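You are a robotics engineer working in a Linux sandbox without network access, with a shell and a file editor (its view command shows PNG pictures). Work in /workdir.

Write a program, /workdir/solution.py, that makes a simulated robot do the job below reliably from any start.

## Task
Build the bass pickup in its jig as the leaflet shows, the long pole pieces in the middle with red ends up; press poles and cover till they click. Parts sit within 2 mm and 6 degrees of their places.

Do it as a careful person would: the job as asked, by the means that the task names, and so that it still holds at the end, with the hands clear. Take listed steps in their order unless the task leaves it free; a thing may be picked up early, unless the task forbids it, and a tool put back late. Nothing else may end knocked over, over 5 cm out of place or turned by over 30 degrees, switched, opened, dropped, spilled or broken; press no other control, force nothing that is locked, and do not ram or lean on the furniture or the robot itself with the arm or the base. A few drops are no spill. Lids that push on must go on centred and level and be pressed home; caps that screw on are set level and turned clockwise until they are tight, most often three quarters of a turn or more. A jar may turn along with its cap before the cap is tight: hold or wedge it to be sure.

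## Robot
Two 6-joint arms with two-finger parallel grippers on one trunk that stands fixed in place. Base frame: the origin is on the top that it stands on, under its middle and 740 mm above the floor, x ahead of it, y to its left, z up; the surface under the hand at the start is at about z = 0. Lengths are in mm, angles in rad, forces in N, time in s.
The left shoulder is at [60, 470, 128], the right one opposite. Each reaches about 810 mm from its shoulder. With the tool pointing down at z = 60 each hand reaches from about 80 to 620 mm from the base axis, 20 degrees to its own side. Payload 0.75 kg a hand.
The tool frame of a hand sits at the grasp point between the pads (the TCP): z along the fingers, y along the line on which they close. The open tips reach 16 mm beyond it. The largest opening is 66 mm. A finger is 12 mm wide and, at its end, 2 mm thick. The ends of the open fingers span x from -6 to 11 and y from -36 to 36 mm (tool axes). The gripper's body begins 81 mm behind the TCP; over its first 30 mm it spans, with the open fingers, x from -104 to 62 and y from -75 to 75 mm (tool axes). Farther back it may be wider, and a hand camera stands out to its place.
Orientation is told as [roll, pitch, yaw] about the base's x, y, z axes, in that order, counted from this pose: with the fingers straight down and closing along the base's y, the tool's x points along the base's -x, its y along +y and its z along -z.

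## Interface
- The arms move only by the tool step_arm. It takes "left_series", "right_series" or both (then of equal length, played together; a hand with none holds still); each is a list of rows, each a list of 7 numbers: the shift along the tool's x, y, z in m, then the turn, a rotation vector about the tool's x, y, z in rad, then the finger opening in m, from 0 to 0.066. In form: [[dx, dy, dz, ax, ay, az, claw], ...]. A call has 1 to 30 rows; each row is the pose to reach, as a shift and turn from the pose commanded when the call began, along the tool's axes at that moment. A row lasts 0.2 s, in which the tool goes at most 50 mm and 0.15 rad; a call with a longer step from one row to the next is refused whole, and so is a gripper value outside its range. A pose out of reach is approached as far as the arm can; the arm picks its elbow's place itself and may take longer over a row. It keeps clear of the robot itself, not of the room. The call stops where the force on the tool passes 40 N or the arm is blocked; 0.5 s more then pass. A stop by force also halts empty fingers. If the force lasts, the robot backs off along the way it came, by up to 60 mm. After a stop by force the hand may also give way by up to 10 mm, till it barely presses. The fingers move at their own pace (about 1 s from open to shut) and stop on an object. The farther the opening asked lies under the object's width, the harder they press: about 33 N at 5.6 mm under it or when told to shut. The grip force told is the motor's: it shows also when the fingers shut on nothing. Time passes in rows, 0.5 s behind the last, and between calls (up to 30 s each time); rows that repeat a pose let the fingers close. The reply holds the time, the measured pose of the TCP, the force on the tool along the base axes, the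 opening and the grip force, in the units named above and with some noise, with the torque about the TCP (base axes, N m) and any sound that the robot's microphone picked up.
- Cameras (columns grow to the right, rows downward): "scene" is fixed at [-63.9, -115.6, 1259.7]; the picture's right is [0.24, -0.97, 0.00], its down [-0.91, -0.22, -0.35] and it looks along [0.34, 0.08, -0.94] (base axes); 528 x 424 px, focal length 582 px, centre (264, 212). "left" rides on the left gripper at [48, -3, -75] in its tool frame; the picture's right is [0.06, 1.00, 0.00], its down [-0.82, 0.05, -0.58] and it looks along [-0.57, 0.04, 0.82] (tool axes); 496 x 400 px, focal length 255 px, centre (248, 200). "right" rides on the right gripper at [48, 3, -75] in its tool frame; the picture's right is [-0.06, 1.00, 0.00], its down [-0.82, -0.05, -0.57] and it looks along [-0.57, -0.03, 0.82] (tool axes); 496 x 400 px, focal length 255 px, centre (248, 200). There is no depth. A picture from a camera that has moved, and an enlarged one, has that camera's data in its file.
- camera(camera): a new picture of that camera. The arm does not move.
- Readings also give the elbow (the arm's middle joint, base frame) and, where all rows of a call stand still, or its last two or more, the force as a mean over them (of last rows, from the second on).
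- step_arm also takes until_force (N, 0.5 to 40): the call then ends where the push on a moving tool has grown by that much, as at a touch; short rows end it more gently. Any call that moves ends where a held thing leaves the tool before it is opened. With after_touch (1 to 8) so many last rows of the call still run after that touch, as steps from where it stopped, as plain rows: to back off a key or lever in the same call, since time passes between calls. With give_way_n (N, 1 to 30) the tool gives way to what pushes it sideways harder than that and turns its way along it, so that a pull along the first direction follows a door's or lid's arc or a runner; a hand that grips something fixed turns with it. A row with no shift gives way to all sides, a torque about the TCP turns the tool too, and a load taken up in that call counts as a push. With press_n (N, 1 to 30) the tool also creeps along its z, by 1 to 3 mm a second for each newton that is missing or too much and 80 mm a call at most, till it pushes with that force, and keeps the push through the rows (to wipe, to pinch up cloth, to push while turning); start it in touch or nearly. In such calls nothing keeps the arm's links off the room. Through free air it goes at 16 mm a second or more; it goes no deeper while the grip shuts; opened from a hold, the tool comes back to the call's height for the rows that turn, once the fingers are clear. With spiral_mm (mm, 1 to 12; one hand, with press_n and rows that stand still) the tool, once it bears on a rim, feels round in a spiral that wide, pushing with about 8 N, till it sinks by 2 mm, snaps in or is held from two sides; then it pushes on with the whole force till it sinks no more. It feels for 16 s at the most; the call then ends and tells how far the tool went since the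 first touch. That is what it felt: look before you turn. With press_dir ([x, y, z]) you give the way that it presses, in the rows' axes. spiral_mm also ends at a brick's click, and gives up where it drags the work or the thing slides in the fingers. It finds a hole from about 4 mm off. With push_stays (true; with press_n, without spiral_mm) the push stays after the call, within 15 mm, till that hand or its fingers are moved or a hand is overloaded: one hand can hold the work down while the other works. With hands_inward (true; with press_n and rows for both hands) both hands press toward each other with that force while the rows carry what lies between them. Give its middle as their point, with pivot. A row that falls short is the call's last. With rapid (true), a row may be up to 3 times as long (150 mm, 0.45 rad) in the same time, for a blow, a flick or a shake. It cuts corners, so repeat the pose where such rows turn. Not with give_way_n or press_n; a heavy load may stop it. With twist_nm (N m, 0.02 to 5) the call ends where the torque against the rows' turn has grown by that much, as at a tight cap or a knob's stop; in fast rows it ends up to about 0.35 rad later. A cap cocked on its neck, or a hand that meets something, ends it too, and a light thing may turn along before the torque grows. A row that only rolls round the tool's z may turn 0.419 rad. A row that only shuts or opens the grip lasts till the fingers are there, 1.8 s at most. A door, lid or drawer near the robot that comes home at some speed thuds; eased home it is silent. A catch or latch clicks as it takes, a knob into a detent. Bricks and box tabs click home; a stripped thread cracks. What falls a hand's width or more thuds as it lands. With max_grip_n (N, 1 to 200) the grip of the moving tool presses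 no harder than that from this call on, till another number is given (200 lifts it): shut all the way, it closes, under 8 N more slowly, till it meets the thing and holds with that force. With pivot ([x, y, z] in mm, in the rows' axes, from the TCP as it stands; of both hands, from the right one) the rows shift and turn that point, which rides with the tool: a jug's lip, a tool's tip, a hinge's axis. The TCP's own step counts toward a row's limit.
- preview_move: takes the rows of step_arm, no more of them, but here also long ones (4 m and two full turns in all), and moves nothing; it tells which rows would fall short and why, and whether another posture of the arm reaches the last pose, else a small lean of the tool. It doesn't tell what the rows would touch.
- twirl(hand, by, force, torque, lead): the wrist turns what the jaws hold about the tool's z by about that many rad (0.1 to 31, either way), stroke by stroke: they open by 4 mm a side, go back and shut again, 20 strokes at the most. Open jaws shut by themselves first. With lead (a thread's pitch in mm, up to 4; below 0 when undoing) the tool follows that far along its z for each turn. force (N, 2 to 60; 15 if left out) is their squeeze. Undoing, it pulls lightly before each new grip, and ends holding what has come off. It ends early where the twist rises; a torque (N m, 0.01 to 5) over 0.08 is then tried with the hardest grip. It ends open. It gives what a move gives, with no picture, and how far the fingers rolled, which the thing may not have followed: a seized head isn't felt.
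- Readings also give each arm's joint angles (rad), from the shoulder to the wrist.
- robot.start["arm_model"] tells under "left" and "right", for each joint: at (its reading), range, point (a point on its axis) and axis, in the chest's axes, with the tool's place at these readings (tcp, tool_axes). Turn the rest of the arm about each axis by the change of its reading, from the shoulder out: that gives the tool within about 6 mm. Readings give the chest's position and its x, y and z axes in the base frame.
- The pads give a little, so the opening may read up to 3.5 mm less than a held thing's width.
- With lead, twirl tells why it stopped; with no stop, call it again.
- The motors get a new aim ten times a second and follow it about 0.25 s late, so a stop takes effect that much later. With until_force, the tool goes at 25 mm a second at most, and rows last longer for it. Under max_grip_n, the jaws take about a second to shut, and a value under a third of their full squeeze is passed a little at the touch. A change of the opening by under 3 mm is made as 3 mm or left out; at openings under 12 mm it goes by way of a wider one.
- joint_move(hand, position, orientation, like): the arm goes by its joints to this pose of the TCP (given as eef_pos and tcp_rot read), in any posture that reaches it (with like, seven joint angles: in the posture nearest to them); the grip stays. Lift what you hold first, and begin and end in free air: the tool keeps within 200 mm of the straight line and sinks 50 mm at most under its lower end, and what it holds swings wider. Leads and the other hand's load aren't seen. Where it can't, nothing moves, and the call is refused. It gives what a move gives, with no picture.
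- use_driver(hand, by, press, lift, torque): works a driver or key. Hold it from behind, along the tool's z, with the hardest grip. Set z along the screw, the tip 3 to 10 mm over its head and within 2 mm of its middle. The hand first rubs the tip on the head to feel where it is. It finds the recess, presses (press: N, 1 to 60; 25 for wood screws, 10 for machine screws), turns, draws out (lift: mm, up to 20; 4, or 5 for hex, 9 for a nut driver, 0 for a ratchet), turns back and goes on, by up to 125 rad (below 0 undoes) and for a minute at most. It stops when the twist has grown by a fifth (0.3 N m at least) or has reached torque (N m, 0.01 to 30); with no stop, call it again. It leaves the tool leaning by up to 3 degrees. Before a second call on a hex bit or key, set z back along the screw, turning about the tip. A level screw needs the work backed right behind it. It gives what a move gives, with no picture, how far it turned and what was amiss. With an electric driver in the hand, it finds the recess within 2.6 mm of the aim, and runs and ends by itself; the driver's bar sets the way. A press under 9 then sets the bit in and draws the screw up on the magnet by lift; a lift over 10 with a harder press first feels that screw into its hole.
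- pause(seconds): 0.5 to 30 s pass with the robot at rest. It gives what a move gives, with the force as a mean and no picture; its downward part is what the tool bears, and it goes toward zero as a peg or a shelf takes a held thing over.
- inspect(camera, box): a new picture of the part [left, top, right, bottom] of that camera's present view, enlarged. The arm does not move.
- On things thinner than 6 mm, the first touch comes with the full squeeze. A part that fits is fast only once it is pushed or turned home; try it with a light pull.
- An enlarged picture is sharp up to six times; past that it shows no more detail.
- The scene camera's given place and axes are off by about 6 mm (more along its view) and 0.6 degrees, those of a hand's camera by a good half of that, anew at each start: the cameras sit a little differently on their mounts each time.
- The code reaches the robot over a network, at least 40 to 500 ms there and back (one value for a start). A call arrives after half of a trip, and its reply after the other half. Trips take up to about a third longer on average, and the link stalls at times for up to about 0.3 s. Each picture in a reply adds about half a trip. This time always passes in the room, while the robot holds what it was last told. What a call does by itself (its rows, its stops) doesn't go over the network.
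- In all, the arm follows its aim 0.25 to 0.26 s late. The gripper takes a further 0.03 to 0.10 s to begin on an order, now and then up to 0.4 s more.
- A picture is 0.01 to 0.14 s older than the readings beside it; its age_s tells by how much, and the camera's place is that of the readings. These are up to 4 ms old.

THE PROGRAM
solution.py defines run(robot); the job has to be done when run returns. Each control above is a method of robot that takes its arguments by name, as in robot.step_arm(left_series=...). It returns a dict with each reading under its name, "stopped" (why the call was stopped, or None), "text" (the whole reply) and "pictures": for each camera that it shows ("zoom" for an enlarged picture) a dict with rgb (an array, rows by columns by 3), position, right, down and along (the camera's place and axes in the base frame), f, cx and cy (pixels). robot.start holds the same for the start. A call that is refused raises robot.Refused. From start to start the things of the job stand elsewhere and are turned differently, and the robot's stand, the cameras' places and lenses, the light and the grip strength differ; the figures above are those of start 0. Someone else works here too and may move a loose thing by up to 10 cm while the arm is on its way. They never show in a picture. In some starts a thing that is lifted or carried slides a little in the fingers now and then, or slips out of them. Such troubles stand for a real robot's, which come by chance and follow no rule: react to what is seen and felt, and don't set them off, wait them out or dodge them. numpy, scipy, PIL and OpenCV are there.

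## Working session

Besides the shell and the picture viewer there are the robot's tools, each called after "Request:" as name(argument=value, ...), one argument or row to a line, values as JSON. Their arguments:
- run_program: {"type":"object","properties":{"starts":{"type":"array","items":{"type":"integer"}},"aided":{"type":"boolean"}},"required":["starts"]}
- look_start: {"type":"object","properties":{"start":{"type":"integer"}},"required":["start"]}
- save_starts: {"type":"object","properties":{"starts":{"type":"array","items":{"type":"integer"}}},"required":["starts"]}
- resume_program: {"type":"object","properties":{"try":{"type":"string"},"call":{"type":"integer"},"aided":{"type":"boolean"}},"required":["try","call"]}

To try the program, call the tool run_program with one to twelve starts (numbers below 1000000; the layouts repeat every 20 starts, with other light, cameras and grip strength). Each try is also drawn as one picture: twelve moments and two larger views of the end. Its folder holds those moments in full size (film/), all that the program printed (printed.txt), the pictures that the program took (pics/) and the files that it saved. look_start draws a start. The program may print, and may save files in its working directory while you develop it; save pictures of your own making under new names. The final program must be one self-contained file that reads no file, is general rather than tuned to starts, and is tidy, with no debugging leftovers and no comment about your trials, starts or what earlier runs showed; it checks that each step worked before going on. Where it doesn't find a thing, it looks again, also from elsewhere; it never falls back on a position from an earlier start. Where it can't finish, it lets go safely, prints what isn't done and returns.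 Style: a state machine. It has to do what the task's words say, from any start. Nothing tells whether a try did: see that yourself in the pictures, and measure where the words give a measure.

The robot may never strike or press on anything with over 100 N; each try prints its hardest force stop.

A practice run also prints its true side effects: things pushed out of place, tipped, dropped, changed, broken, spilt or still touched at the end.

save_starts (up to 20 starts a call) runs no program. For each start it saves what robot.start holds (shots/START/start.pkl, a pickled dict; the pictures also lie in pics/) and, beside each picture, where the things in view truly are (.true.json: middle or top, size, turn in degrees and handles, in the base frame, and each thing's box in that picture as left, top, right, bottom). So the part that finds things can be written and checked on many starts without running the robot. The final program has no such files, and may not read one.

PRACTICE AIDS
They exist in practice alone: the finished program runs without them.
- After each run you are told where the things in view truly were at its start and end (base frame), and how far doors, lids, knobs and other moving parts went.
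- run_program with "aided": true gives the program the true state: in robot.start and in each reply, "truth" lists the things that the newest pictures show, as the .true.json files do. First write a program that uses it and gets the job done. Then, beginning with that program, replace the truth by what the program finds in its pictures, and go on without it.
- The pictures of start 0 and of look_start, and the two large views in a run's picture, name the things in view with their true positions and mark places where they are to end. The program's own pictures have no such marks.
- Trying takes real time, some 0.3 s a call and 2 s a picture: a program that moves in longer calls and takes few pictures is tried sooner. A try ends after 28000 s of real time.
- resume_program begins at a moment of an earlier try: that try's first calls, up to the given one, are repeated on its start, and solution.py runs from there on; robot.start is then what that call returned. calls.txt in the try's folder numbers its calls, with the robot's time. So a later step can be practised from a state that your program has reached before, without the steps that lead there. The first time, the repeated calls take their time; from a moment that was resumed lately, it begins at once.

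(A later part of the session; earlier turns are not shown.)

Request:
run_program(
  starts=[400,401,402,403,404,405,406,407,408,409,410,411],
)

```text
start 400: the program ran to its end; ended at 1220 s after 1122 calls; force stops 1, the hardest at 40 N; side effects: none; picture: runs/047_start400/film.png
truly, at the start (base frame, mm): pickup coil middle [393.0, -140.0, 18.0], turned -3.0 degrees; pickup coil middle [486.0, -223.0, 18.0], turned -98.0 degrees; short pole piece middle [380.0, 165.0, 23.0], turned -90.0 degrees; long pole piece middle [425.0, 165.0, 25.0], turned -90.0 degrees; long pole piece middle [335.0, 165.0, 25.0], turned -90.0 degrees; short pole piece middle [380.0, 81.0, 23.0], turned -90.0 degrees; short pole piece middle [425.0, 81.0, 23.0], turned -90.0 degrees; long pole piece middle [380.0, 123.0, 25.0], turned -90.0 degrees; long pole piece middle [425.0, 123.0, 25.0], turned -90.0 degrees; short pole piece middle [335.0, 123.0, 23.0], turned -90.0 degrees; pickup cover middle [211.0, -132.0, 18.0], turned -89.0 degrees; pickup baseplate middle [345.0, -50.0, 29.0], turned -90.0 degrees; pickup project board middle [365.0, -50.0, 16.0], turned -90.0 degrees; tour t-shirt middle [364.0, 436.0, 35.0], its own corners (two of the hem, then the upper outer ends) [[388.0, 376.0, 1.0], [341.0, 427.0, 1.0], [375.0, 542.0, 1.0], [403.0, 460.0, 1.0]], the middle of its top edge [386.0, 452.0, 77.0], 17% lying open; pickup leaflet middle [636.0, -56.0, 133.0], turned -88.0 degrees
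truly, at the end (base frame, mm): pickup coil middle [358.0, -50.0, 39.0], turned 90.0 degrees; pickup coil middle [333.0, -50.0, 39.0], turned -90.0 degrees; short pole piece middle [358.0, -78.0, 39.0], turned -89.0 degrees; long pole piece middle [333.0, -40.0, 41.0], turned -89.0 degrees; long pole piece middle [358.0, -40.0, 41.0], turned -74.0 degrees; short pole piece middle [358.0, -21.0, 39.0], turned -90.0 degrees; short pole piece middle [333.0, -21.0, 39.0], turned -90.0 degrees; long pole piece middle [358.0, -59.0, 41.0], turned -90.0 degrees; long pole piece middle [333.0, -59.0, 41.0], turned -89.0 degrees; short pole piece middle [333.0, -78.0, 39.0], turned -90.0 degrees; pickup cover middle [345.0, -50.0, 38.0], turned -90.0 degrees; tour t-shirt middle [364.0, 436.0, 35.0], its own corners (two of the hem, then the upper outer ends) [[388.0, 376.0, 1.0], [341.0, 427.0, 1.0], [375.0, 542.0, 1.0], [403.0, 460.0, 1.0]], the middle of its top edge [386.0, 452.0, 77.0], 17% lying open; orange patch plug middle [292.0, -489.0, 7.0], turned 172.0 degrees; red patch plug middle [253.0, -489.0, 7.0], turned 8.0 degrees; orange patch plug middle [328.0, -489.0, 7.0], turned 11.0 degrees; red patch plug middle [217.0, -489.0, 7.0], turned 155.0 degrees
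A short pole is down and was pressed firmly, but no click was heard.

start 401: the program ran to its end; ended at 967 s after 1123 calls; force stops 0; side effects: none; picture: runs/047_start401/film.png
truly, at the start (base frame, mm): pickup coil middle [455.0, 8.0, 18.0], turned -61.0 degrees; pickup coil middle [449.0, -99.0, 18.0], turned -15.0 degrees; short pole piece middle [380.0, 165.0, 23.0], turned -90.0 degrees; long pole piece middle [425.0, 165.0, 25.0], turned -90.0 degrees; long pole piece middle [335.0, 165.0, 25.0], turned -90.0 degrees; short pole piece middle [380.0, 81.0, 23.0], turned -90.0 degrees; short pole piece middle [425.0, 81.0, 23.0], turned -90.0 degrees; long pole piece middle [380.0, 123.0, 25.0], turned -90.0 degrees; long pole piece middle [425.0, 123.0, 25.0], turned -90.0 degrees; short pole piece middle [335.0, 123.0, 23.0], turned -90.0 degrees; pickup cover middle [226.0, -181.0, 22.0], turned -127.0 degrees; pickup baseplate middle [345.0, -50.0, 29.0], turned -90.0 degrees; pickup project board middle [365.0, -50.0, 16.0], turned -90.0 degrees; tour t-shirt middle [364.0, 436.0, 35.0], its own corners (two of the hem, then the upper outer ends) [[388.0, 376.0, 1.0], [341.0, 427.0, 1.0], [375.0, 542.0, 1.0], [403.0, 461.0, 1.0]], the middle of its top edge [386.0, 452.0, 77.0], 17% lying open; pickup leaflet middle [627.0, -69.0, 133.0], turned -90.0 degrees
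truly, at the end (base frame, mm): pickup coil middle [332.0, -49.0, 39.0], turned -91.0 degrees; pickup coil middle [357.0, -49.0, 39.0], turned 90.0 degrees; short pole piece middle [357.0, -78.0, 39.0], turned -89.0 degrees; long pole piece middle [332.0, -40.0, 41.0], turned -89.0 degrees; long pole piece middle [357.0, -40.0, 41.0], turned -90.0 degrees; short pole piece middle [357.0, -21.0, 39.0], turned -89.0 degrees; short pole piece middle [332.0, -21.0, 39.0], turned -90.0 degrees; long pole piece middle [357.0, -59.0, 41.0], turned -95.0 degrees; long pole piece middle [332.0, -59.0, 41.0], turned -87.0 degrees; short pole piece middle [332.0, -78.0, 39.0], turned -92.0 degrees; pickup cover middle [345.0, -49.0, 38.0], turned -90.0 degrees; tour t-shirt middle [364.0, 436.0, 35.0], its own corners (two of the hem, then the upper outer ends) [[388.0, 376.0, 1.0], [341.0, 427.0, 1.0], [375.0, 542.0, 1.0], [403.0, 461.0, 1.0]], the middle of its top edge [386.0, 452.0, 77.0], 17% lying open; orange patch plug middle [292.0, -489.0, 7.0], turned 172.0 degrees; orange patch plug middle [328.0, -489.0, 7.0], turned 11.0 degrees; red patch plug middle [253.0, -489.0, 7.0], turned 8.0 degrees; orange patch lead middle [310.0, -600.0, 3.0]

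start 402: the program ran to its end; ended at 1082 s after 1081 calls; force stops 0; side effects: none; picture: runs/047_start402/film.png
truly, at the start (base frame, mm): pickup coil middle [426.0, -265.0, 18.0], turned 57.0 degrees; pickup coil middle [522.0, -209.0, 6.0], turned 91.0 degrees; short pole piece middle [380.0, 165.0, 23.0], turned -90.0 degrees; long pole piece middle [425.0, 165.0, 25.0], turned -90.0 degrees; long pole piece middle [335.0, 165.0, 25.0], turned -90.0 degrees; short pole piece middle [380.0, 81.0, 23.0], turned -90.0 degrees; short pole piece middle [425.0, 81.0, 23.0], turned -90.0 degrees; long pole piece middle [380.0, 123.0, 25.0], turned -90.0 degrees; long pole piece middle [425.0, 123.0, 25.0], turned -90.0 degrees; short pole piece middle [335.0, 123.0, 23.0], turned -90.0 degrees; pickup cover middle [227.0, -237.0, 22.0], turned 59.0 degrees; pickup baseplate middle [345.0, -50.0, 29.0], turned -90.0 degrees; pickup project board middle [365.0, -50.0, 16.0], turned -90.0 degrees; pickup leaflet middle [640.0, -35.0, 133.0], turned -90.0 degrees; tour t-shirt middle [364.0, 436.0, 35.0], its own corners (two of the hem, then the upper outer ends) [[388.0, 376.0, 1.0], [341.0, 427.0, 1.0], [375.0, 542.0, 1.0], [403.0, 460.0, 1.0]], the middle of its top edge [386.0, 452.0, 77.0], 17% lying open
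truly, at the end (base frame, mm): pickup coil middle [332.0, -49.0, 39.0], turned 89.0 degrees; pickup coil middle [357.0, -49.0, 39.0], turned 90.0 degrees; short pole piece middle [357.0, -78.0, 39.0], turned -91.0 degrees; long pole piece middle [332.0, -40.0, 41.0], turned -90.0 degrees; long pole piece middle [357.0, -40.0, 41.0], turned -90.0 degrees; short pole piece middle [357.0, -21.0, 39.0], turned -90.0 degrees; short pole piece middle [332.0, -21.0, 39.0], turned -90.0 degrees; long pole piece middle [357.0, -59.0, 41.0], turned -90.0 degrees; long pole piece middle [332.0, -59.0, 41.0], turned -90.0 degrees; short pole piece middle [332.0, -78.0, 39.0], turned -90.0 degrees; pickup cover middle [345.0, -49.0, 38.0], turned 89.0 degrees; tour t-shirt middle [364.0, 436.0, 35.0], its own corners (two of the hem, then the upper outer ends) [[388.0, 376.0, 1.0], [341.0, 427.0, 1.0], [375.0, 542.0, 1.0], [403.0, 460.0, 1.0]], the middle of its top edge [386.0, 452.0, 77.0], 17% lying open; orange patch plug middle [292.0, -489.0, 7.0], turned 172.0 degrees; orange patch plug middle [328.0, -489.0, 7.0], turned 11.0 degrees; red patch plug middle [253.0, -489.0, 7.0], turned 8.0 degrees; pickup baseplate middle [345.0, -49.0, 29.0], turned -90.0 degrees

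start 403: the program ran to its end; ended at 1428 s after 1180 calls; force stops 0; side effects: none; picture: runs/047_start403/film.png
truly, at the start (base frame, mm): pickup coil middle [424.0, -179.0, 18.0], turned -121.0 degrees; pickup coil middle [429.0, -33.0, 18.0], turned 65.0 degrees; short pole piece middle [380.0, 165.0, 23.0], turned -90.0 degrees; long pole piece middle [425.0, 165.0, 25.0], turned -90.0 degrees; long pole piece middle [335.0, 165.0, 25.0], turned -90.0 degrees; short pole piece middle [380.0, 81.0, 23.0], turned -90.0 degrees; short pole piece middle [425.0, 81.0, 23.0], turned -90.0 degrees; long pole piece middle [380.0, 123.0, 25.0], turned -90.0 degrees; long pole piece middle [425.0, 123.0, 25.0], turned -90.0 degrees; short pole piece middle [335.0, 123.0, 23.0], turned -90.0 degrees; pickup cover middle [214.0, -196.0, 20.0], turned -143.0 degrees; pickup baseplate middle [345.0, -50.0, 29.0], turned -90.0 degrees; pickup project board middle [365.0, -50.0, 16.0], turned -90.0 degrees; pickup leaflet middle [625.0, -38.0, 133.0], turned -88.0 degrees; tour t-shirt middle [364.0, 436.0, 35.0], its own corners (two of the hem, then the upper outer ends) [[388.0, 376.0, 1.0], [341.0, 427.0, 1.0], [375.0, 542.0, 1.0], [403.0, 460.0, 1.0]], the middle of its top edge [386.0, 452.0, 77.0], 17% lying open; red patch plug middle [217.0, -489.0, 7.0], turned 155.0 degrees
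truly, at the end (base frame, mm): pickup coil middle [357.0, -50.0, 39.0], turned -90.0 degrees; pickup coil middle [332.0, -51.0, 39.0], turned 90.0 degrees; short pole piece middle [357.0, -79.0, 39.0], turned -90.0 degrees; long pole piece middle [332.0, -41.0, 41.0], turned -67.0 degrees; long pole piece middle [357.0, -41.0, 41.0], turned -86.0 degrees; short pole piece middle [357.0, -22.0, 39.0], turned -89.0 degrees; short pole piece middle [332.0, -22.0, 39.0], turned -111.0 degrees; long pole piece middle [357.0, -60.0, 41.0], turned -78.0 degrees; long pole piece middle [332.0, -60.0, 41.0], turned -89.0 degrees; short pole piece middle [332.0, -79.0, 39.0], turned -80.0 degrees; pickup cover middle [344.0, -50.0, 38.0], turned -90.0 degrees; tour t-shirt middle [364.0, 436.0, 35.0], its own corners (two of the hem, then the upper outer ends) [[388.0, 376.0, 1.0], [341.0, 427.0, 1.0], [375.0, 542.0, 1.0], [403.0, 460.0, 1.0]], the middle of its top edge [386.0, 452.0, 77.0], 17% lying open; orange patch plug middle [292.0, -489.0, 7.0], turned 172.0 degrees; orange patch plug middle [328.0, -489.0, 7.0], turned 11.0 degrees; red patch plug middle [217.0, -489.0, 7.0], turned 155.0 degrees; pickup baseplate middle [344.0, -50.0, 29.0], turned -90.0 degrees

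start 404: the program ran to its end; ended at 1206 s after 1179 calls; force stops 0; side effects: none; picture: runs/047_start404/film.png
truly, at the start (base frame, mm): pickup coil middle [442.0, -180.0, 18.0], turned -105.0 degrees; pickup coil middle [449.0, -29.0, 18.0], turned 97.0 degrees; short pole piece middle [380.0, 165.0, 23.0], turned -90.0 degrees; long pole piece middle [425.0, 165.0, 25.0], turned -90.0 degrees; long pole piece middle [335.0, 165.0, 25.0], turned -90.0 degrees; short pole piece middle [380.0, 81.0, 23.0], turned -90.0 degrees; short pole piece middle [425.0, 81.0, 23.0], turned -90.0 degrees; long pole piece middle [380.0, 123.0, 25.0], turned -90.0 degrees; long pole piece middle [425.0, 123.0, 25.0], turned -90.0 degrees; short pole piece middle [335.0, 123.0, 23.0], turned -90.0 degrees; pickup cover middle [222.0, -201.0, 21.0], turned -150.0 degrees; pickup baseplate middle [345.0, -50.0, 29.0], turned -90.0 degrees; pickup project board middle [365.0, -50.0, 16.0], turned -90.0 degrees; pickup leaflet middle [631.0, -51.0, 133.0], turned -87.0 degrees; tour t-shirt middle [364.0, 436.0, 35.0], its own corners (two of the hem, then the upper outer ends) [[388.0, 376.0, 1.0], [341.0, 427.0, 1.0], [375.0, 542.0, 1.0], [403.0, 460.0, 1.0]], the middle of its top edge [386.0, 452.0, 77.0], 17% lying open; orange patch plug middle [328.0, -489.0, 7.0], turned 11.0 degrees
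truly, at the end (base frame, mm): pickup coil middle [357.0, -51.0, 39.0], turned -90.0 degrees; pickup coil middle [279.0, -152.0, 18.0], turned 117.0 degrees; short pole piece middle [357.0, -79.0, 39.0], turned -90.0 degrees; long pole piece middle [332.0, -41.0, 41.0], turned -90.0 degrees; long pole piece middle [357.0, -41.0, 41.0], turned -89.0 degrees; short pole piece middle [357.0, -22.0, 39.0], turned -91.0 degrees; short pole piece middle [332.0, -22.0, 39.0], turned -90.0 degrees; long pole piece middle [357.0, -60.0, 41.0], turned -90.0 degrees; long pole piece middle [332.0, -60.0, 41.0], turned -86.0 degrees; short pole piece middle [332.0, -79.0, 39.0], turned -92.0 degrees; pickup cover middle [218.0, -202.0, 21.0], turned -150.0 degrees; tour t-shirt middle [364.0, 436.0, 35.0], its own corners (two of the hem, then the upper outer ends) [[388.0, 376.0, 1.0], [341.0, 427.0, 1.0], [375.0, 542.0, 1.0], [403.0, 460.0, 1.0]], the middle of its top edge [386.0, 452.0, 77.0], 17% lying open; orange patch plug middle [292.0, -489.0, 7.0], turned 172.0 degrees; red patch plug middle [253.0, -489.0, 7.0], turned 8.0 degrees; orange patch plug middle [328.0, -489.0, 7.0], turned 11.0 degrees; red patch plug middle [217.0, -489.0, 7.0], turned 155.0 degrees
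Stopped: too many tries to see the jig.  Not done: coil, cover.

start 405: the program ran to its end; ended at 1055 s after 1078 calls; force stops 0; side effects: none; picture: runs/047_start405/film.png
truly, at the start (base frame, mm): pickup coil middle [452.0, 27.0, 18.0], turned 11.0 degrees; pickup coil middle [468.0, -190.0, 18.0], turned 105.0 degrees; short pole piece middle [380.0, 215.0, 23.0], turned -90.0 degrees; long pole piece middle [425.0, 215.0, 25.0], turned -90.0 degrees; long pole piece middle [335.0, 215.0, 25.0], turned -90.0 degrees; short pole piece middle [380.0, 131.0, 23.0], turned -90.0 degrees; short pole piece middle [425.0, 131.0, 23.0], turned -90.0 degrees; long pole piece middle [380.0, 173.0, 25.0], turned -90.0 degrees; long pole piece middle [425.0, 173.0, 25.0], turned -90.0 degrees; short pole piece middle [335.0, 173.0, 23.0], turned -90.0 degrees; pickup cover middle [205.0, -116.0, 18.0], turned 111.0 degrees; pickup baseplate middle [345.0, 0.0, 29.0], turned -90.0 degrees; pickup project board middle [365.0, 0.0, 16.0], turned -90.0 degrees; tour t-shirt middle [364.0, 486.0, 35.0], its own corners (two of the hem, then the upper outer ends) [[388.0, 426.0, 1.0], [341.0, 477.0, 1.0], [375.0, 592.0, 1.0], [403.0, 510.0, 1.0]], the middle of its top edge [386.0, 502.0, 77.0], 17% lying open; pickup leaflet middle [636.0, -20.0, 133.0], turned -90.0 degrees
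truly, at the end (base frame, mm): pickup coil middle [332.0, 1.0, 39.0], turned -91.0 degrees; pickup coil middle [358.0, 0.0, 39.0], turned 90.0 degrees; short pole piece middle [357.0, -28.0, 39.0], turned -111.0 degrees; long pole piece middle [332.0, 10.0, 41.0], turned -84.0 degrees; long pole piece middle [357.0, 10.0, 41.0], turned -90.0 degrees; short pole piece middle [357.0, 29.0, 39.0], turned -90.0 degrees; short pole piece middle [332.0, 29.0, 39.0], turned -90.0 degrees; long pole piece middle [357.0, -9.0, 41.0], turned -90.0 degrees; long pole piece middle [332.0, -9.0, 41.0], turned -90.0 degrees; short pole piece middle [332.0, -28.0, 39.0], turned -92.0 degrees; pickup cover middle [345.0, 0.0, 38.0], turned 89.0 degrees; orange patch plug middle [292.0, -439.0, 7.0], turned 172.0 degrees; red patch plug middle [253.0, -439.0, 7.0], turned 8.0 degrees; orange patch plug middle [328.0, -439.0, 7.0], turned 11.0 degrees; tour t-shirt middle [364.0, 486.0, 35.0], its own corners (two of the hem, then the upper outer ends) [[388.0, 426.0, 1.0], [341.0, 477.0, 1.0], [375.0, 592.0, 1.0], [403.0, 510.0, 1.0]], the middle of its top edge [386.0, 502.0, 77.0], 17% lying open; red patch plug middle [217.0, -439.0, 7.0], turned 155.0 degrees

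start 406: the program ran to its end; ended at 875 s after 1118 calls; force stops 0; side effects: none; picture: runs/047_start406/film.png
truly, at the start (base frame, mm): pickup coil middle [450.0, -73.0, 18.0], turned -48.0 degrees; pickup coil middle [441.0, -209.0, 18.0], turned -10.0 degrees; short pole piece middle [380.0, 165.0, 23.0], turned -90.0 degrees; long pole piece middle [425.0, 165.0, 25.0], turned -90.0 degrees; long pole piece middle [335.0, 165.0, 25.0], turned -90.0 degrees; short pole piece middle [380.0, 81.0, 23.0], turned -90.0 degrees; short pole piece middle [425.0, 81.0, 23.0], turned -90.0 degrees; long pole piece middle [380.0, 123.0, 25.0], turned -90.0 degrees; long pole piece middle [425.0, 123.0, 25.0], turned -90.0 degrees; short pole piece middle [335.0, 123.0, 23.0], turned -90.0 degrees; pickup cover middle [211.0, -236.0, 19.0], turned -77.0 degrees; pickup baseplate middle [345.0, -50.0, 29.0], turned -90.0 degrees; pickup project board middle [365.0, -50.0, 16.0], turned -90.0 degrees; tour t-shirt middle [364.0, 436.0, 35.0], its own corners (two of the hem, then the upper outer ends) [[388.0, 376.0, 1.0], [341.0, 427.0, 1.0], [375.0, 542.0, 1.0], [403.0, 460.0, 1.0]], the middle of its top edge [386.0, 452.0, 77.0], 17% lying open; pickup leaflet middle [627.0, 38.0, 133.0], turned -89.0 degrees
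truly, at the end (base frame, mm): pickup coil middle [333.0, -49.0, 39.0], turned -90.0 degrees; pickup coil middle [358.0, -50.0, 39.0], turned 91.0 degrees; short pole piece middle [358.0, -78.0, 39.0], turned -89.0 degrees; long pole piece middle [333.0, -40.0, 41.0], turned -89.0 degrees; long pole piece middle [358.0, -40.0, 41.0], turned -90.0 degrees; short pole piece middle [358.0, -21.0, 39.0], turned -90.0 degrees; short pole piece middle [333.0, -21.0, 39.0], turned -90.0 degrees; long pole piece middle [358.0, -59.0, 41.0], turned -90.0 degrees; long pole piece middle [333.0, -59.0, 41.0], turned -88.0 degrees; short pole piece middle [333.0, -78.0, 39.0], turned -89.0 degrees; pickup cover middle [345.0, -49.0, 38.0], turned -90.0 degrees; tour t-shirt middle [364.0, 436.0, 35.0], its own corners (two of the hem, then the upper outer ends) [[388.0, 376.0, 1.0], [341.0, 427.0, 1.0], [375.0, 542.0, 1.0], [403.0, 460.0, 1.0]], the middle of its top edge [386.0, 452.0, 77.0], 17% lying open; orange patch plug middle [292.0, -489.0, 7.0], turned 172.0 degrees; red patch plug middle [253.0, -489.0, 7.0], turned 8.0 degrees; orange patch plug middle [328.0, -489.0, 7.0], turned 11.0 degrees; red patch plug middle [217.0, -489.0, 7.0], turned 155.0 degrees

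start 407: the program ran to its end; ended at 980 s after 1098 calls; force stops 0; side effects: none; picture: runs/047_start407/film.png
truly, at the start (base frame, mm): pickup coil middle [481.0, 10.0, 18.0], turned -11.0 degrees; pickup coil middle [378.0, -215.0, 18.0], turned -95.0 degrees; short pole piece middle [380.0, 165.0, 23.0], turned -90.0 degrees; long pole piece middle [425.0, 165.0, 25.0], turned -90.0 degrees; long pole piece middle [335.0, 165.0, 25.0], turned -90.0 degrees; short pole piece middle [380.0, 81.0, 23.0], turned -90.0 degrees; short pole piece middle [425.0, 81.0, 23.0], turned -90.0 degrees; long pole piece middle [380.0, 123.0, 25.0], turned -90.0 degrees; long pole piece middle [425.0, 123.0, 25.0], turned -90.0 degrees; short pole piece middle [335.0, 123.0, 23.0], turned -90.0 degrees; pickup cover middle [258.0, -202.0, 22.0], turned 108.0 degrees; pickup baseplate middle [345.0, -50.0, 29.0], turned -90.0 degrees; pickup project board middle [365.0, -50.0, 16.0], turned -90.0 degrees; pickup leaflet middle [635.0, -50.0, 133.0], turned -90.0 degrees; tour t-shirt middle [364.0, 436.0, 35.0], its own corners (two of the hem, then the upper outer ends) [[388.0, 376.0, 1.0], [341.0, 427.0, 1.0], [375.0, 542.0, 1.0], [403.0, 460.0, 1.0]], the middle of its top edge [386.0, 452.0, 77.0], 17% lying open
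truly, at the end (base frame, mm): pickup coil middle [332.0, -50.0, 39.0], turned -90.0 degrees; pickup coil middle [358.0, -50.0, 39.0], turned -90.0 degrees; short pole piece middle [357.0, -79.0, 39.0], turned -90.0 degrees; long pole piece middle [332.0, -41.0, 41.0], turned -90.0 degrees; long pole piece middle [357.0, -41.0, 41.0], turned -90.0 degrees; short pole piece middle [357.0, -22.0, 39.0], turned -90.0 degrees; short pole piece middle [332.0, -22.0, 39.0], turned -90.0 degrees; long pole piece middle [357.0, -60.0, 41.0], turned -89.0 degrees; long pole piece middle [332.0, -60.0, 41.0], turned -90.0 degrees; short pole piece middle [332.0, -79.0, 39.0], turned -90.0 degrees; pickup cover middle [345.0, -50.0, 38.0], turned 90.0 degrees; tour t-shirt middle [364.0, 436.0, 35.0], its own corners (two of the hem, then the upper outer ends) [[388.0, 376.0, 1.0], [341.0, 427.0, 1.0], [375.0, 542.0, 1.0], [403.0, 460.0, 1.0]], the middle of its top edge [386.0, 452.0, 77.0], 17% lying open; orange patch plug middle [292.0, -489.0, 7.0], turned 172.0 degrees; red patch plug middle [253.0, -489.0, 7.0], turned 8.0 degrees; orange patch plug middle [328.0, -489.0, 7.0], turned 11.0 degrees; red patch plug middle [217.0, -489.0, 7.0], turned 155.0 degrees

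start 408: the program ran to its end; ended at 1088 s after 1083 calls; force stops 0; side effects: none; picture: runs/047_start408/film.png
truly, at the start (base frame, mm): pickup coil middle [330.0, -308.0, 18.0], turned -49.0 degrees; pickup coil middle [430.0, -168.0, 18.0], turned 143.0 degrees; short pole piece middle [330.0, 115.0, 23.0], turned -90.0 degrees; long pole piece middle [375.0, 115.0, 25.0], turned -90.0 degrees; long pole piece middle [285.0, 115.0, 25.0], turned -90.0 degrees; short pole piece middle [330.0, 31.0, 23.0], turned -90.0 degrees; short pole piece middle [375.0, 31.0, 23.0], turned -90.0 degrees; long pole piece middle [330.0, 73.0, 25.0], turned -90.0 degrees; long pole piece middle [375.0, 73.0, 25.0], turned -90.0 degrees; short pole piece middle [285.0, 73.0, 23.0], turned -90.0 degrees; pickup cover middle [197.0, -210.0, 22.0], turned 44.0 degrees; pickup baseplate middle [295.0, -100.0, 29.0], turned -90.0 degrees; pickup project board middle [315.0, -100.0, 16.0], turned -90.0 degrees; pickup leaflet middle [591.0, -99.0, 133.0], turned -90.0 degrees; tour t-shirt middle [314.0, 386.0, 35.0], its own corners (two of the hem, then the upper outer ends) [[338.0, 326.0, 1.0], [291.0, 377.0, 1.0], [325.0, 492.0, 1.0], [353.0, 410.0, 1.0]], the middle of its top edge [336.0, 402.0, 77.0], 17% lying open
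truly, at the end (base frame, mm): pickup coil middle [282.0, -100.0, 39.0], turned 90.0 degrees; pickup coil middle [306.0, -100.0, 39.0], turned 90.0 degrees; short pole piece middle [307.0, -128.0, 39.0], turned -89.0 degrees; long pole piece middle [282.0, -90.0, 41.0], turned -89.0 degrees; long pole piece middle [307.0, -90.0, 41.0], turned -87.0 degrees; short pole piece middle [307.0, -71.0, 39.0], turned -90.0 degrees; short pole piece middle [282.0, -71.0, 39.0], turned -89.0 degrees; long pole piece middle [282.0, -109.0, 41.0], turned -89.0 degrees; long pole piece middle [307.0, -109.0, 41.0], turned -89.0 degrees; short pole piece middle [282.0, -128.0, 39.0], turned -89.0 degrees; pickup cover middle [294.0, -100.0, 38.0], turned 90.0 degrees; tour t-shirt middle [314.0, 386.0, 35.0], its own corners (two of the hem, then the upper outer ends) [[338.0, 326.0, 1.0], [291.0, 377.0, 1.0], [325.0, 492.0, 1.0], [353.0, 410.0, 1.0]], the middle of its top edge [336.0, 402.0, 77.0], 17% lying open; pickup baseplate middle [294.0, -100.0, 29.0], turned -90.0 degrees; pickup project board middle [315.0, -100.0, 16.0], turned -90.0 degrees; pickup leaflet middle [591.0, -99.0, 133.0], turned -90.0 degrees

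start 409: the program ran to its end; ended at 918 s after 1101 calls; force stops 0; side effects: none; picture: runs/047_start409/film.png
truly, at the start (base frame, mm): pickup coil middle [401.0, -192.0, 18.0], turned 20.0 degrees; pickup coil middle [477.0, 5.0, 18.0], turned -169.0 degrees; short pole piece middle [380.0, 165.0, 23.0], turned -90.0 degrees; long pole piece middle [425.0, 165.0, 25.0], turned -90.0 degrees; long pole piece middle [335.0, 165.0, 25.0], turned -90.0 degrees; short pole piece middle [380.0, 81.0, 23.0], turned -90.0 degrees; short pole piece middle [425.0, 81.0, 23.0], turned -90.0 degrees; long pole piece middle [380.0, 123.0, 25.0], turned -90.0 degrees; long pole piece middle [425.0, 123.0, 25.0], turned -90.0 degrees; short pole piece middle [335.0, 123.0, 23.0], turned -90.0 degrees; pickup cover middle [266.0, -284.0, 22.0], turned 180.0 degrees; pickup baseplate middle [345.0, -50.0, 29.0], turned -90.0 degrees; pickup project board middle [365.0, -50.0, 16.0], turned -90.0 degrees; pickup leaflet middle [637.0, -37.0, 133.0], turned -89.0 degrees; tour t-shirt middle [364.0, 436.0, 35.0], its own corners (two of the hem, then the upper outer ends) [[388.0, 376.0, 1.0], [341.0, 427.0, 1.0], [375.0, 542.0, 1.0], [403.0, 460.0, 1.0]], the middle of its top edge [386.0, 452.0, 77.0], 17% lying open
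truly, at the end (base frame, mm): pickup coil middle [358.0, -50.0, 39.0], turned 90.0 degrees; pickup coil middle [333.0, -49.0, 39.0], turned -90.0 degrees; short pole piece middle [358.0, -78.0, 39.0], turned -90.0 degrees; long pole piece middle [333.0, -40.0, 41.0], turned -90.0 degrees; long pole piece middle [358.0, -40.0, 41.0], turned -89.0 degrees; short pole piece middle [358.0, -21.0, 39.0], turned -90.0 degrees; short pole piece middle [333.0, -21.0, 39.0], turned -88.0 degrees; long pole piece middle [358.0, -59.0, 41.0], turned -90.0 degrees; long pole piece middle [333.0, -59.0, 41.0], turned -90.0 degrees; short pole piece middle [333.0, -78.0, 39.0], turned -88.0 degrees; pickup cover middle [345.0, -49.0, 38.0], turned -90.0 degrees; tour t-shirt middle [364.0, 436.0, 35.0], its own corners (two of the hem, then the upper outer ends) [[388.0, 376.0, 1.0], [341.0, 427.0, 1.0], [375.0, 542.0, 1.0], [403.0, 460.0, 1.0]], the middle of its top edge [386.0, 452.0, 77.0], 17% lying open; red patch plug middle [253.0, -489.0, 7.0], turned 8.0 degrees; orange patch plug middle [292.0, -489.0, 7.0], turned 172.0 degrees; orange patch plug middle [328.0, -489.0, 7.0], turned 11.0 degrees; pickup baseplate middle [345.0, -49.0, 29.0], turned -90.0 degrees

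start 410: the program ran to its end; ended at 945 s after 1102 calls; force stops 0; side effects: none; picture: runs/047_start410/film.png
truly, at the start (base frame, mm): pickup coil middle [487.0, -133.0, 18.0], turned 127.0 degrees; pickup coil middle [468.0, 91.0, 18.0], turned 100.0 degrees; short pole piece middle [380.0, 165.0, 23.0], turned -90.0 degrees; long pole piece middle [425.0, 165.0, 25.0], turned -90.0 degrees; long pole piece middle [335.0, 165.0, 25.0], turned -90.0 degrees; short pole piece middle [380.0, 81.0, 23.0], turned -90.0 degrees; short pole piece middle [425.0, 81.0, 23.0], turned -90.0 degrees; long pole piece middle [380.0, 123.0, 25.0], turned -90.0 degrees; long pole piece middle [425.0, 123.0, 25.0], turned -90.0 degrees; short pole piece middle [335.0, 123.0, 23.0], turned -90.0 degrees; pickup cover middle [228.0, -174.0, 22.0], turned -169.0 degrees; pickup baseplate middle [345.0, -50.0, 29.0], turned -90.0 degrees; pickup project board middle [365.0, -50.0, 16.0], turned -90.0 degrees; tour t-shirt middle [364.0, 436.0, 35.0], its own corners (two of the hem, then the upper outer ends) [[388.0, 376.0, 1.0], [341.0, 427.0, 1.0], [375.0, 542.0, 1.0], [403.0, 461.0, 1.0]], the middle of its top edge [386.0, 452.0, 77.0], 17% lying open; pickup leaflet middle [635.0, -50.0, 133.0], turned -90.0 degrees
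truly, at the end (base frame, mm): pickup coil middle [357.0, -50.0, 39.0], turned 90.0 degrees; pickup coil middle [333.0, -50.0, 39.0], turned 90.0 degrees; short pole piece middle [358.0, -78.0, 39.0], turned -68.0 degrees; long pole piece middle [333.0, -41.0, 41.0], turned -89.0 degrees; long pole piece middle [358.0, -40.0, 41.0], turned -89.0 degrees; short pole piece middle [357.0, -21.0, 39.0], turned -90.0 degrees; short pole piece middle [332.0, -22.0, 39.0], turned -90.0 degrees; long pole piece middle [358.0, -59.0, 41.0], turned -89.0 degrees; long pole piece middle [333.0, -60.0, 41.0], turned -89.0 degrees; short pole piece middle [333.0, -79.0, 39.0], turned -75.0 degrees; pickup cover middle [345.0, -50.0, 38.0], turned -89.0 degrees; tour t-shirt middle [364.0, 436.0, 35.0], its own corners (two of the hem, then the upper outer ends) [[388.0, 376.0, 1.0], [341.0, 427.0, 1.0], [375.0, 542.0, 1.0], [403.0, 461.0, 1.0]], the middle of its top edge [386.0, 452.0, 77.0], 17% lying open; orange patch plug middle [292.0, -489.0, 7.0], turned 172.0 degrees; orange patch plug middle [328.0, -489.0, 7.0], turned 11.0 degrees; red patch plug middle [253.0, -489.0, 7.0], turned 8.0 degrees; red patch plug middle [217.0, -489.0, 7.0], turned 155.0 degrees

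start 411: the program ran to its end; ended at 1064 s after 1089 calls; force stops 0; side effects: none; picture: runs/047_start411/film.png
truly, at the start (base frame, mm): pickup coil middle [386.0, -209.0, 18.0], turned -78.0 degrees; pickup coil middle [443.0, -30.0, 18.0], turned 90.0 degrees; short pole piece middle [380.0, 165.0, 23.0], turned -90.0 degrees; long pole piece middle [425.0, 165.0, 25.0], turned -90.0 degrees; long pole piece middle [335.0, 165.0, 25.0], turned -90.0 degrees; short pole piece middle [380.0, 81.0, 23.0], turned -90.0 degrees; short pole piece middle [425.0, 81.0, 23.0], turned -90.0 degrees; long pole piece middle [380.0, 123.0, 25.0], turned -90.0 degrees; long pole piece middle [425.0, 123.0, 25.0], turned -90.0 degrees; short pole piece middle [335.0, 123.0, 23.0], turned -90.0 degrees; pickup cover middle [237.0, -278.0, 22.0], turned -21.0 degrees; pickup baseplate middle [345.0, -50.0, 29.0], turned -90.0 degrees; pickup project board middle [365.0, -50.0, 16.0], turned -90.0 degrees; pickup leaflet middle [629.0, 65.0, 133.0], turned -91.0 degrees; tour t-shirt middle [364.0, 436.0, 35.0], its own corners (two of the hem, then the upper outer ends) [[388.0, 376.0, 1.0], [341.0, 427.0, 1.0], [375.0, 542.0, 1.0], [403.0, 460.0, 1.0]], the middle of its top edge [386.0, 452.0, 77.0], 17% lying open; orange patch plug middle [328.0, -489.0, 7.0], turned 11.0 degrees
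truly, at the end (base frame, mm): pickup coil middle [357.0, -50.0, 39.0], turned -90.0 degrees; pickup coil middle [332.0, -50.0, 39.0], turned 90.0 degrees; short pole piece middle [358.0, -78.0, 39.0], turned -90.0 degrees; long pole piece middle [332.0, -40.0, 41.0], turned -89.0 degrees; long pole piece middle [357.0, -40.0, 41.0], turned -90.0 degrees; short pole piece middle [357.0, -21.0, 39.0], turned -90.0 degrees; short pole piece middle [332.0, -21.0, 39.0], turned -89.0 degrees; long pole piece middle [357.0, -59.0, 41.0], turned -91.0 degrees; long pole piece middle [332.0, -59.0, 41.0], turned -88.0 degrees; short pole piece middle [333.0, -78.0, 39.0], turned -90.0 degrees; pickup cover middle [345.0, -50.0, 38.0], turned 90.0 degrees; tour t-shirt middle [364.0, 436.0, 35.0], its own corners (two of the hem, then the upper outer ends) [[388.0, 376.0, 1.0], [341.0, 427.0, 1.0], [375.0, 542.0, 1.0], [403.0, 460.0, 1.0]], the middle of its top edge [386.0, 452.0, 77.0], 17% lying open; orange patch plug middle [328.0, -489.0, 7.0], turned 11.0 degrees; orange patch plug middle [292.0, -489.0, 7.0], turned 172.0 degrees; red patch plug middle [253.0, -489.0, 7.0], turned 8.0 degrees; red patch plug middle [217.0, -489.0, 7.0], turned 155.0 degrees
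```

```bash
cd /workdir; cat pat.py fp.py; python3 pat.py 047 | cut -c1-900; ls runs/047_start404 | head; ls runs/047_start404/pics | wc -l; head -5 runs/047_start404/calls.txt | cut -c1-300
```

```text
# pat.py RUN : picture patterns of clean runs; ordinary pole cycles are folded to P
import glob,sys,re
for d in sorted(glob.glob('/workdir/runs/%s_start*'%sys.argv[1])):
    fs=sorted((int(f.split('/')[-1].split('_')[0]),f.split('_')[-1][0]) for f in glob.glob(d+'/pics/*.png') if f.split('/')[-1][:3]!='000')
    s=''.join(c for _,c in fs); out='';i=0
    while i<len(s):
        for name,p in (('P','lz{3}lz{4}lzllz'),('C','rz{3}rz{3}rz(?!rrz)'),('K','rz{3}rz{3}rzrrz')):
            if m:=re.match(p,s[i:]): out+=name; i+=m.end(); break
        else:
            out+=(' [%d]'%fs[i][0] if out[-1:] in('P','C','K') else '')+s[i]; i+=1
    print(d[-3:],out)
# fp.py RUN_startS first last [cols] : pictures of a clean run by number
import glob,cv2,sys,numpy as np
num=lambda f:int(f.split('/')[-1].split('_')[0])
fs=[f for f in sorted(glob.glob('/workdir/runs/%s/pics/*.png'%sys.argv[1]),key=num) if int(sys.argv[2])<=num(f)<=int(sys.argv[3])]
c=int(sys.argv[4]) if len(sys.argv)>4 else 4; w=1320//c; h=w*400//496
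ims=[]
for f in fs:
    im=cv2.resize(cv2.imread(f),(w,h),interpolation=cv2.INTER_AREA); cv2.putText(im,f.split('/')[-1][:-4],(3,12),0,.4,(0,255,0),1); ims.append(im)
ims+=[0*ims[0]]*(-len(ims)%c)
cv2.imwrite('/workdir/tmp/m.png',np.vstack([np.hstack(ims[k:k+c]) for k in range(0,len(ims),c)]))
400 zrrrrrzlllllPPPPP [551]lzzzzzlzzzzlzlzzzzlzzzzlzllzlzzzzlzzzzlzllzllzC [987]rzzzzrzzzrzK
401 zrrrrrzlllllP [143]llzPPPP [550]lzzzzlzzzzlzllzlzzzzlzzzzlzllzlzzzzlzzzzlzllzrzzzrzzzzrzzzrzrzzzlzzzlzK
402 zrrrrrzlllllPPPPPPP [717]lzzzzlzzzzlzllzCC [988]rzzzrrzrzrzzzzrzzzrzrrz
403 zrrrrrzlllllPPPP [461]lzzzzlzzzzlzllzlzzzzlzzzzlzllzlzzzzlzzzzlzllzlzzzzzlzzzzlzllzrzzzrzzzzrzrzzzrzrzzzrzrzzzrzrzzzrzzzzrzzzrzrrz
404 zrrrrrzlllllPPPP [452]lzzzzlzzzzlzllzP [647]lzzzzlzzzzlzllzlzzzzzzzlzzzzlzllzrzzzzrzrzrzrrrzzrzrzzzrzrzzzrzzzzzrzrzrzrrrrrrzrzrzrrzrzrzrrrzr
405 zrrrrrzlllllPPP [335]lzzzlzzzzlzzzzlzllzP [545]lzzzzlzzzzlzllzPP [848]rzzzrzrzrzzzrzrzzzlzzzlzK
406 zrrrrrzlllllPPPP [447]lzzzlzzzzzlzzzzlzllzPP [770]lzzzzzlzzzzlzllzKCK
407 zrrrrrzlllllPPPP [443]lzzzlzlzzzzzlzzzzlzllzPPPC [961]rzzzlzzzlzK
408 zrrrrrzllllllzzzzlzzzzlzllzPPP [434]lzzzlzzzzlzlzzzzlzllzP [702]lzzzrzzzzrzrrzlzzzrzzzzrzrrzCCK
409 zrrrrrzlllllPPPP [441]lzzzzlzzzzlzllzlzzzzzlzzzzlzllzlzzzzlzzzzlzllzlzzzzlzzzzlzllzrzzzzrzzzrzrzzzzrzzzrzK
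410 zrrrrrzlllllPPPPP [543]lzzzzlzzzzlzllzlzzzzzlzzzzlzzzzlzllzlzzzzzlzzzzlzllzC [964]rzzzzlzzzlzK
411 zrrrrrzlllllPPP [350]lzzzlzzzzlzzzzlzllzPPPPCC [1035]rzzzrzrzzzrzrrz
calls.txt
film
film.png
pics
printed.txt
solution.py
392
1 2.1 s step_arm
2 4.7 s step_arm
3 5.0 s inspect
4 7.5 s step_arm
5 7.8 s camera
```

View /workdir/runs/047_start404/film.png

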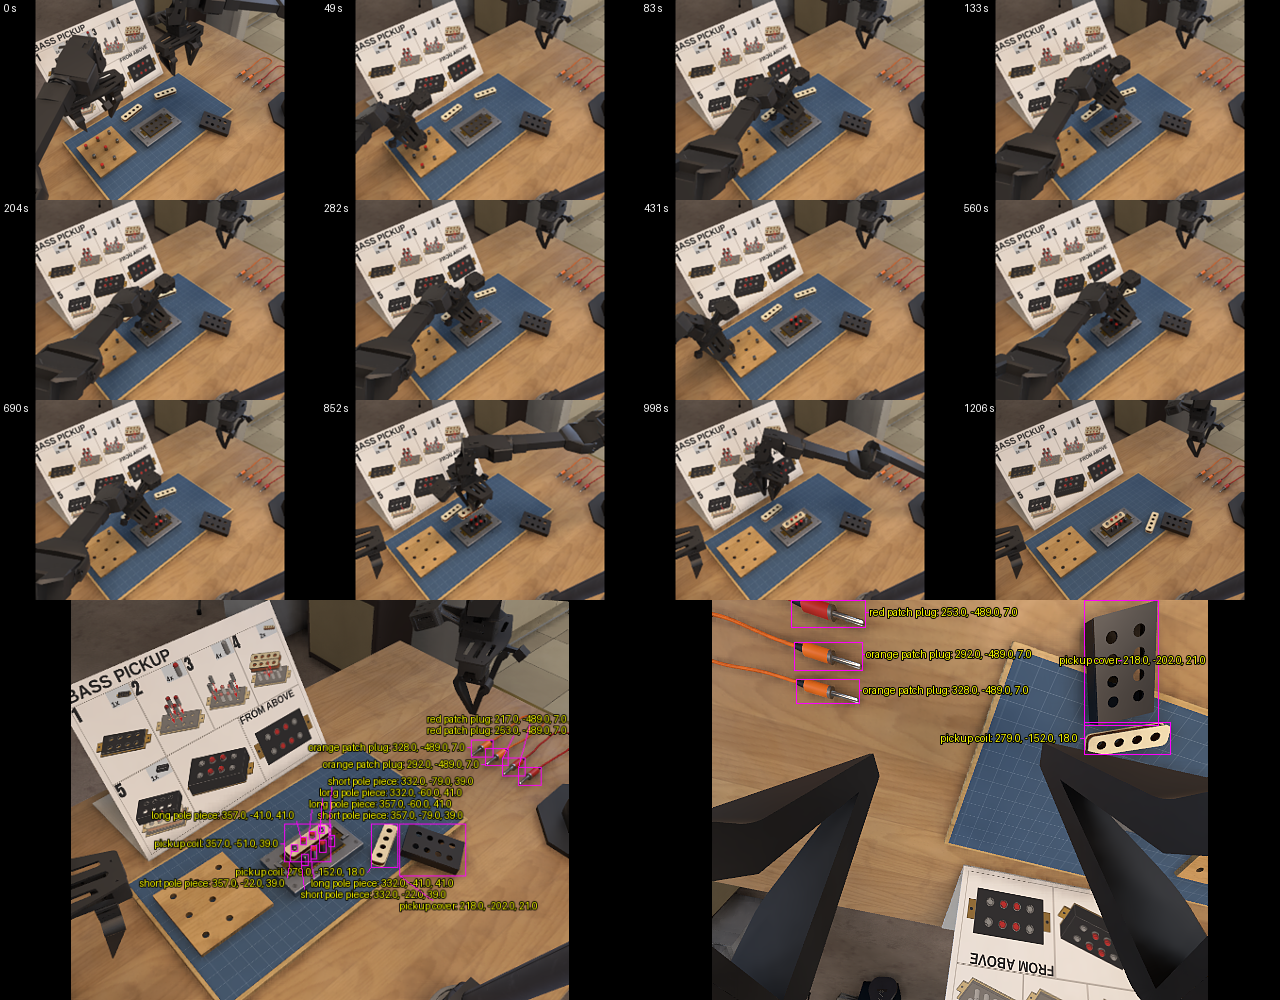

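```bash
cd /workdir && ls runs/047_start404/pics/*.png | sed 's/.*\///' | sort -n | tail -62 | tr '\n' ' '; python3 fp.py 047_start404 1075 1180 5
```

```text
858_zoom.png 866_zoom.png 874_zoom.png 892_zoom.png 899_right.png 900_zoom.png 906_right.png 907_zoom.png 914_right.png 915_zoom.png 917_right.png 919_right.png 926_right.png 958_zoom.png 981_zoom.png 987_right.png 988_zoom.png 996_right.png 997_zoom.png 1004_zoom.png 1005_zoom.png 1035_right.png 1036_zoom.png 1038_right.png 1039_zoom.png 1046_zoom.png 1047_zoom.png 1050_right.png 1051_zoom.png 1056_zoom.png 1062_zoom.png 1092_zoom.png 1113_zoom.png 1121_right.png 1122_zoom.png 1130_right.png 1131_zoom.png 1139_right.png 1140_zoom.png 1142_right.png 1144_right.png 1147_right.png 1149_right.png 1151_right.png 1158_right.png 1159_zoom.png 1167_right.png 1168_zoom.png 1176_right.png 1177_zoom.png 1179_right.png 1187_right.png 1188_zoom.png 1196_right.png 1197_zoom.png 1205_right.png 1207_zoom.png 1209_right.png 1211_right.png 1218_right.png 1219_zoom.png 1228_right.png 
```

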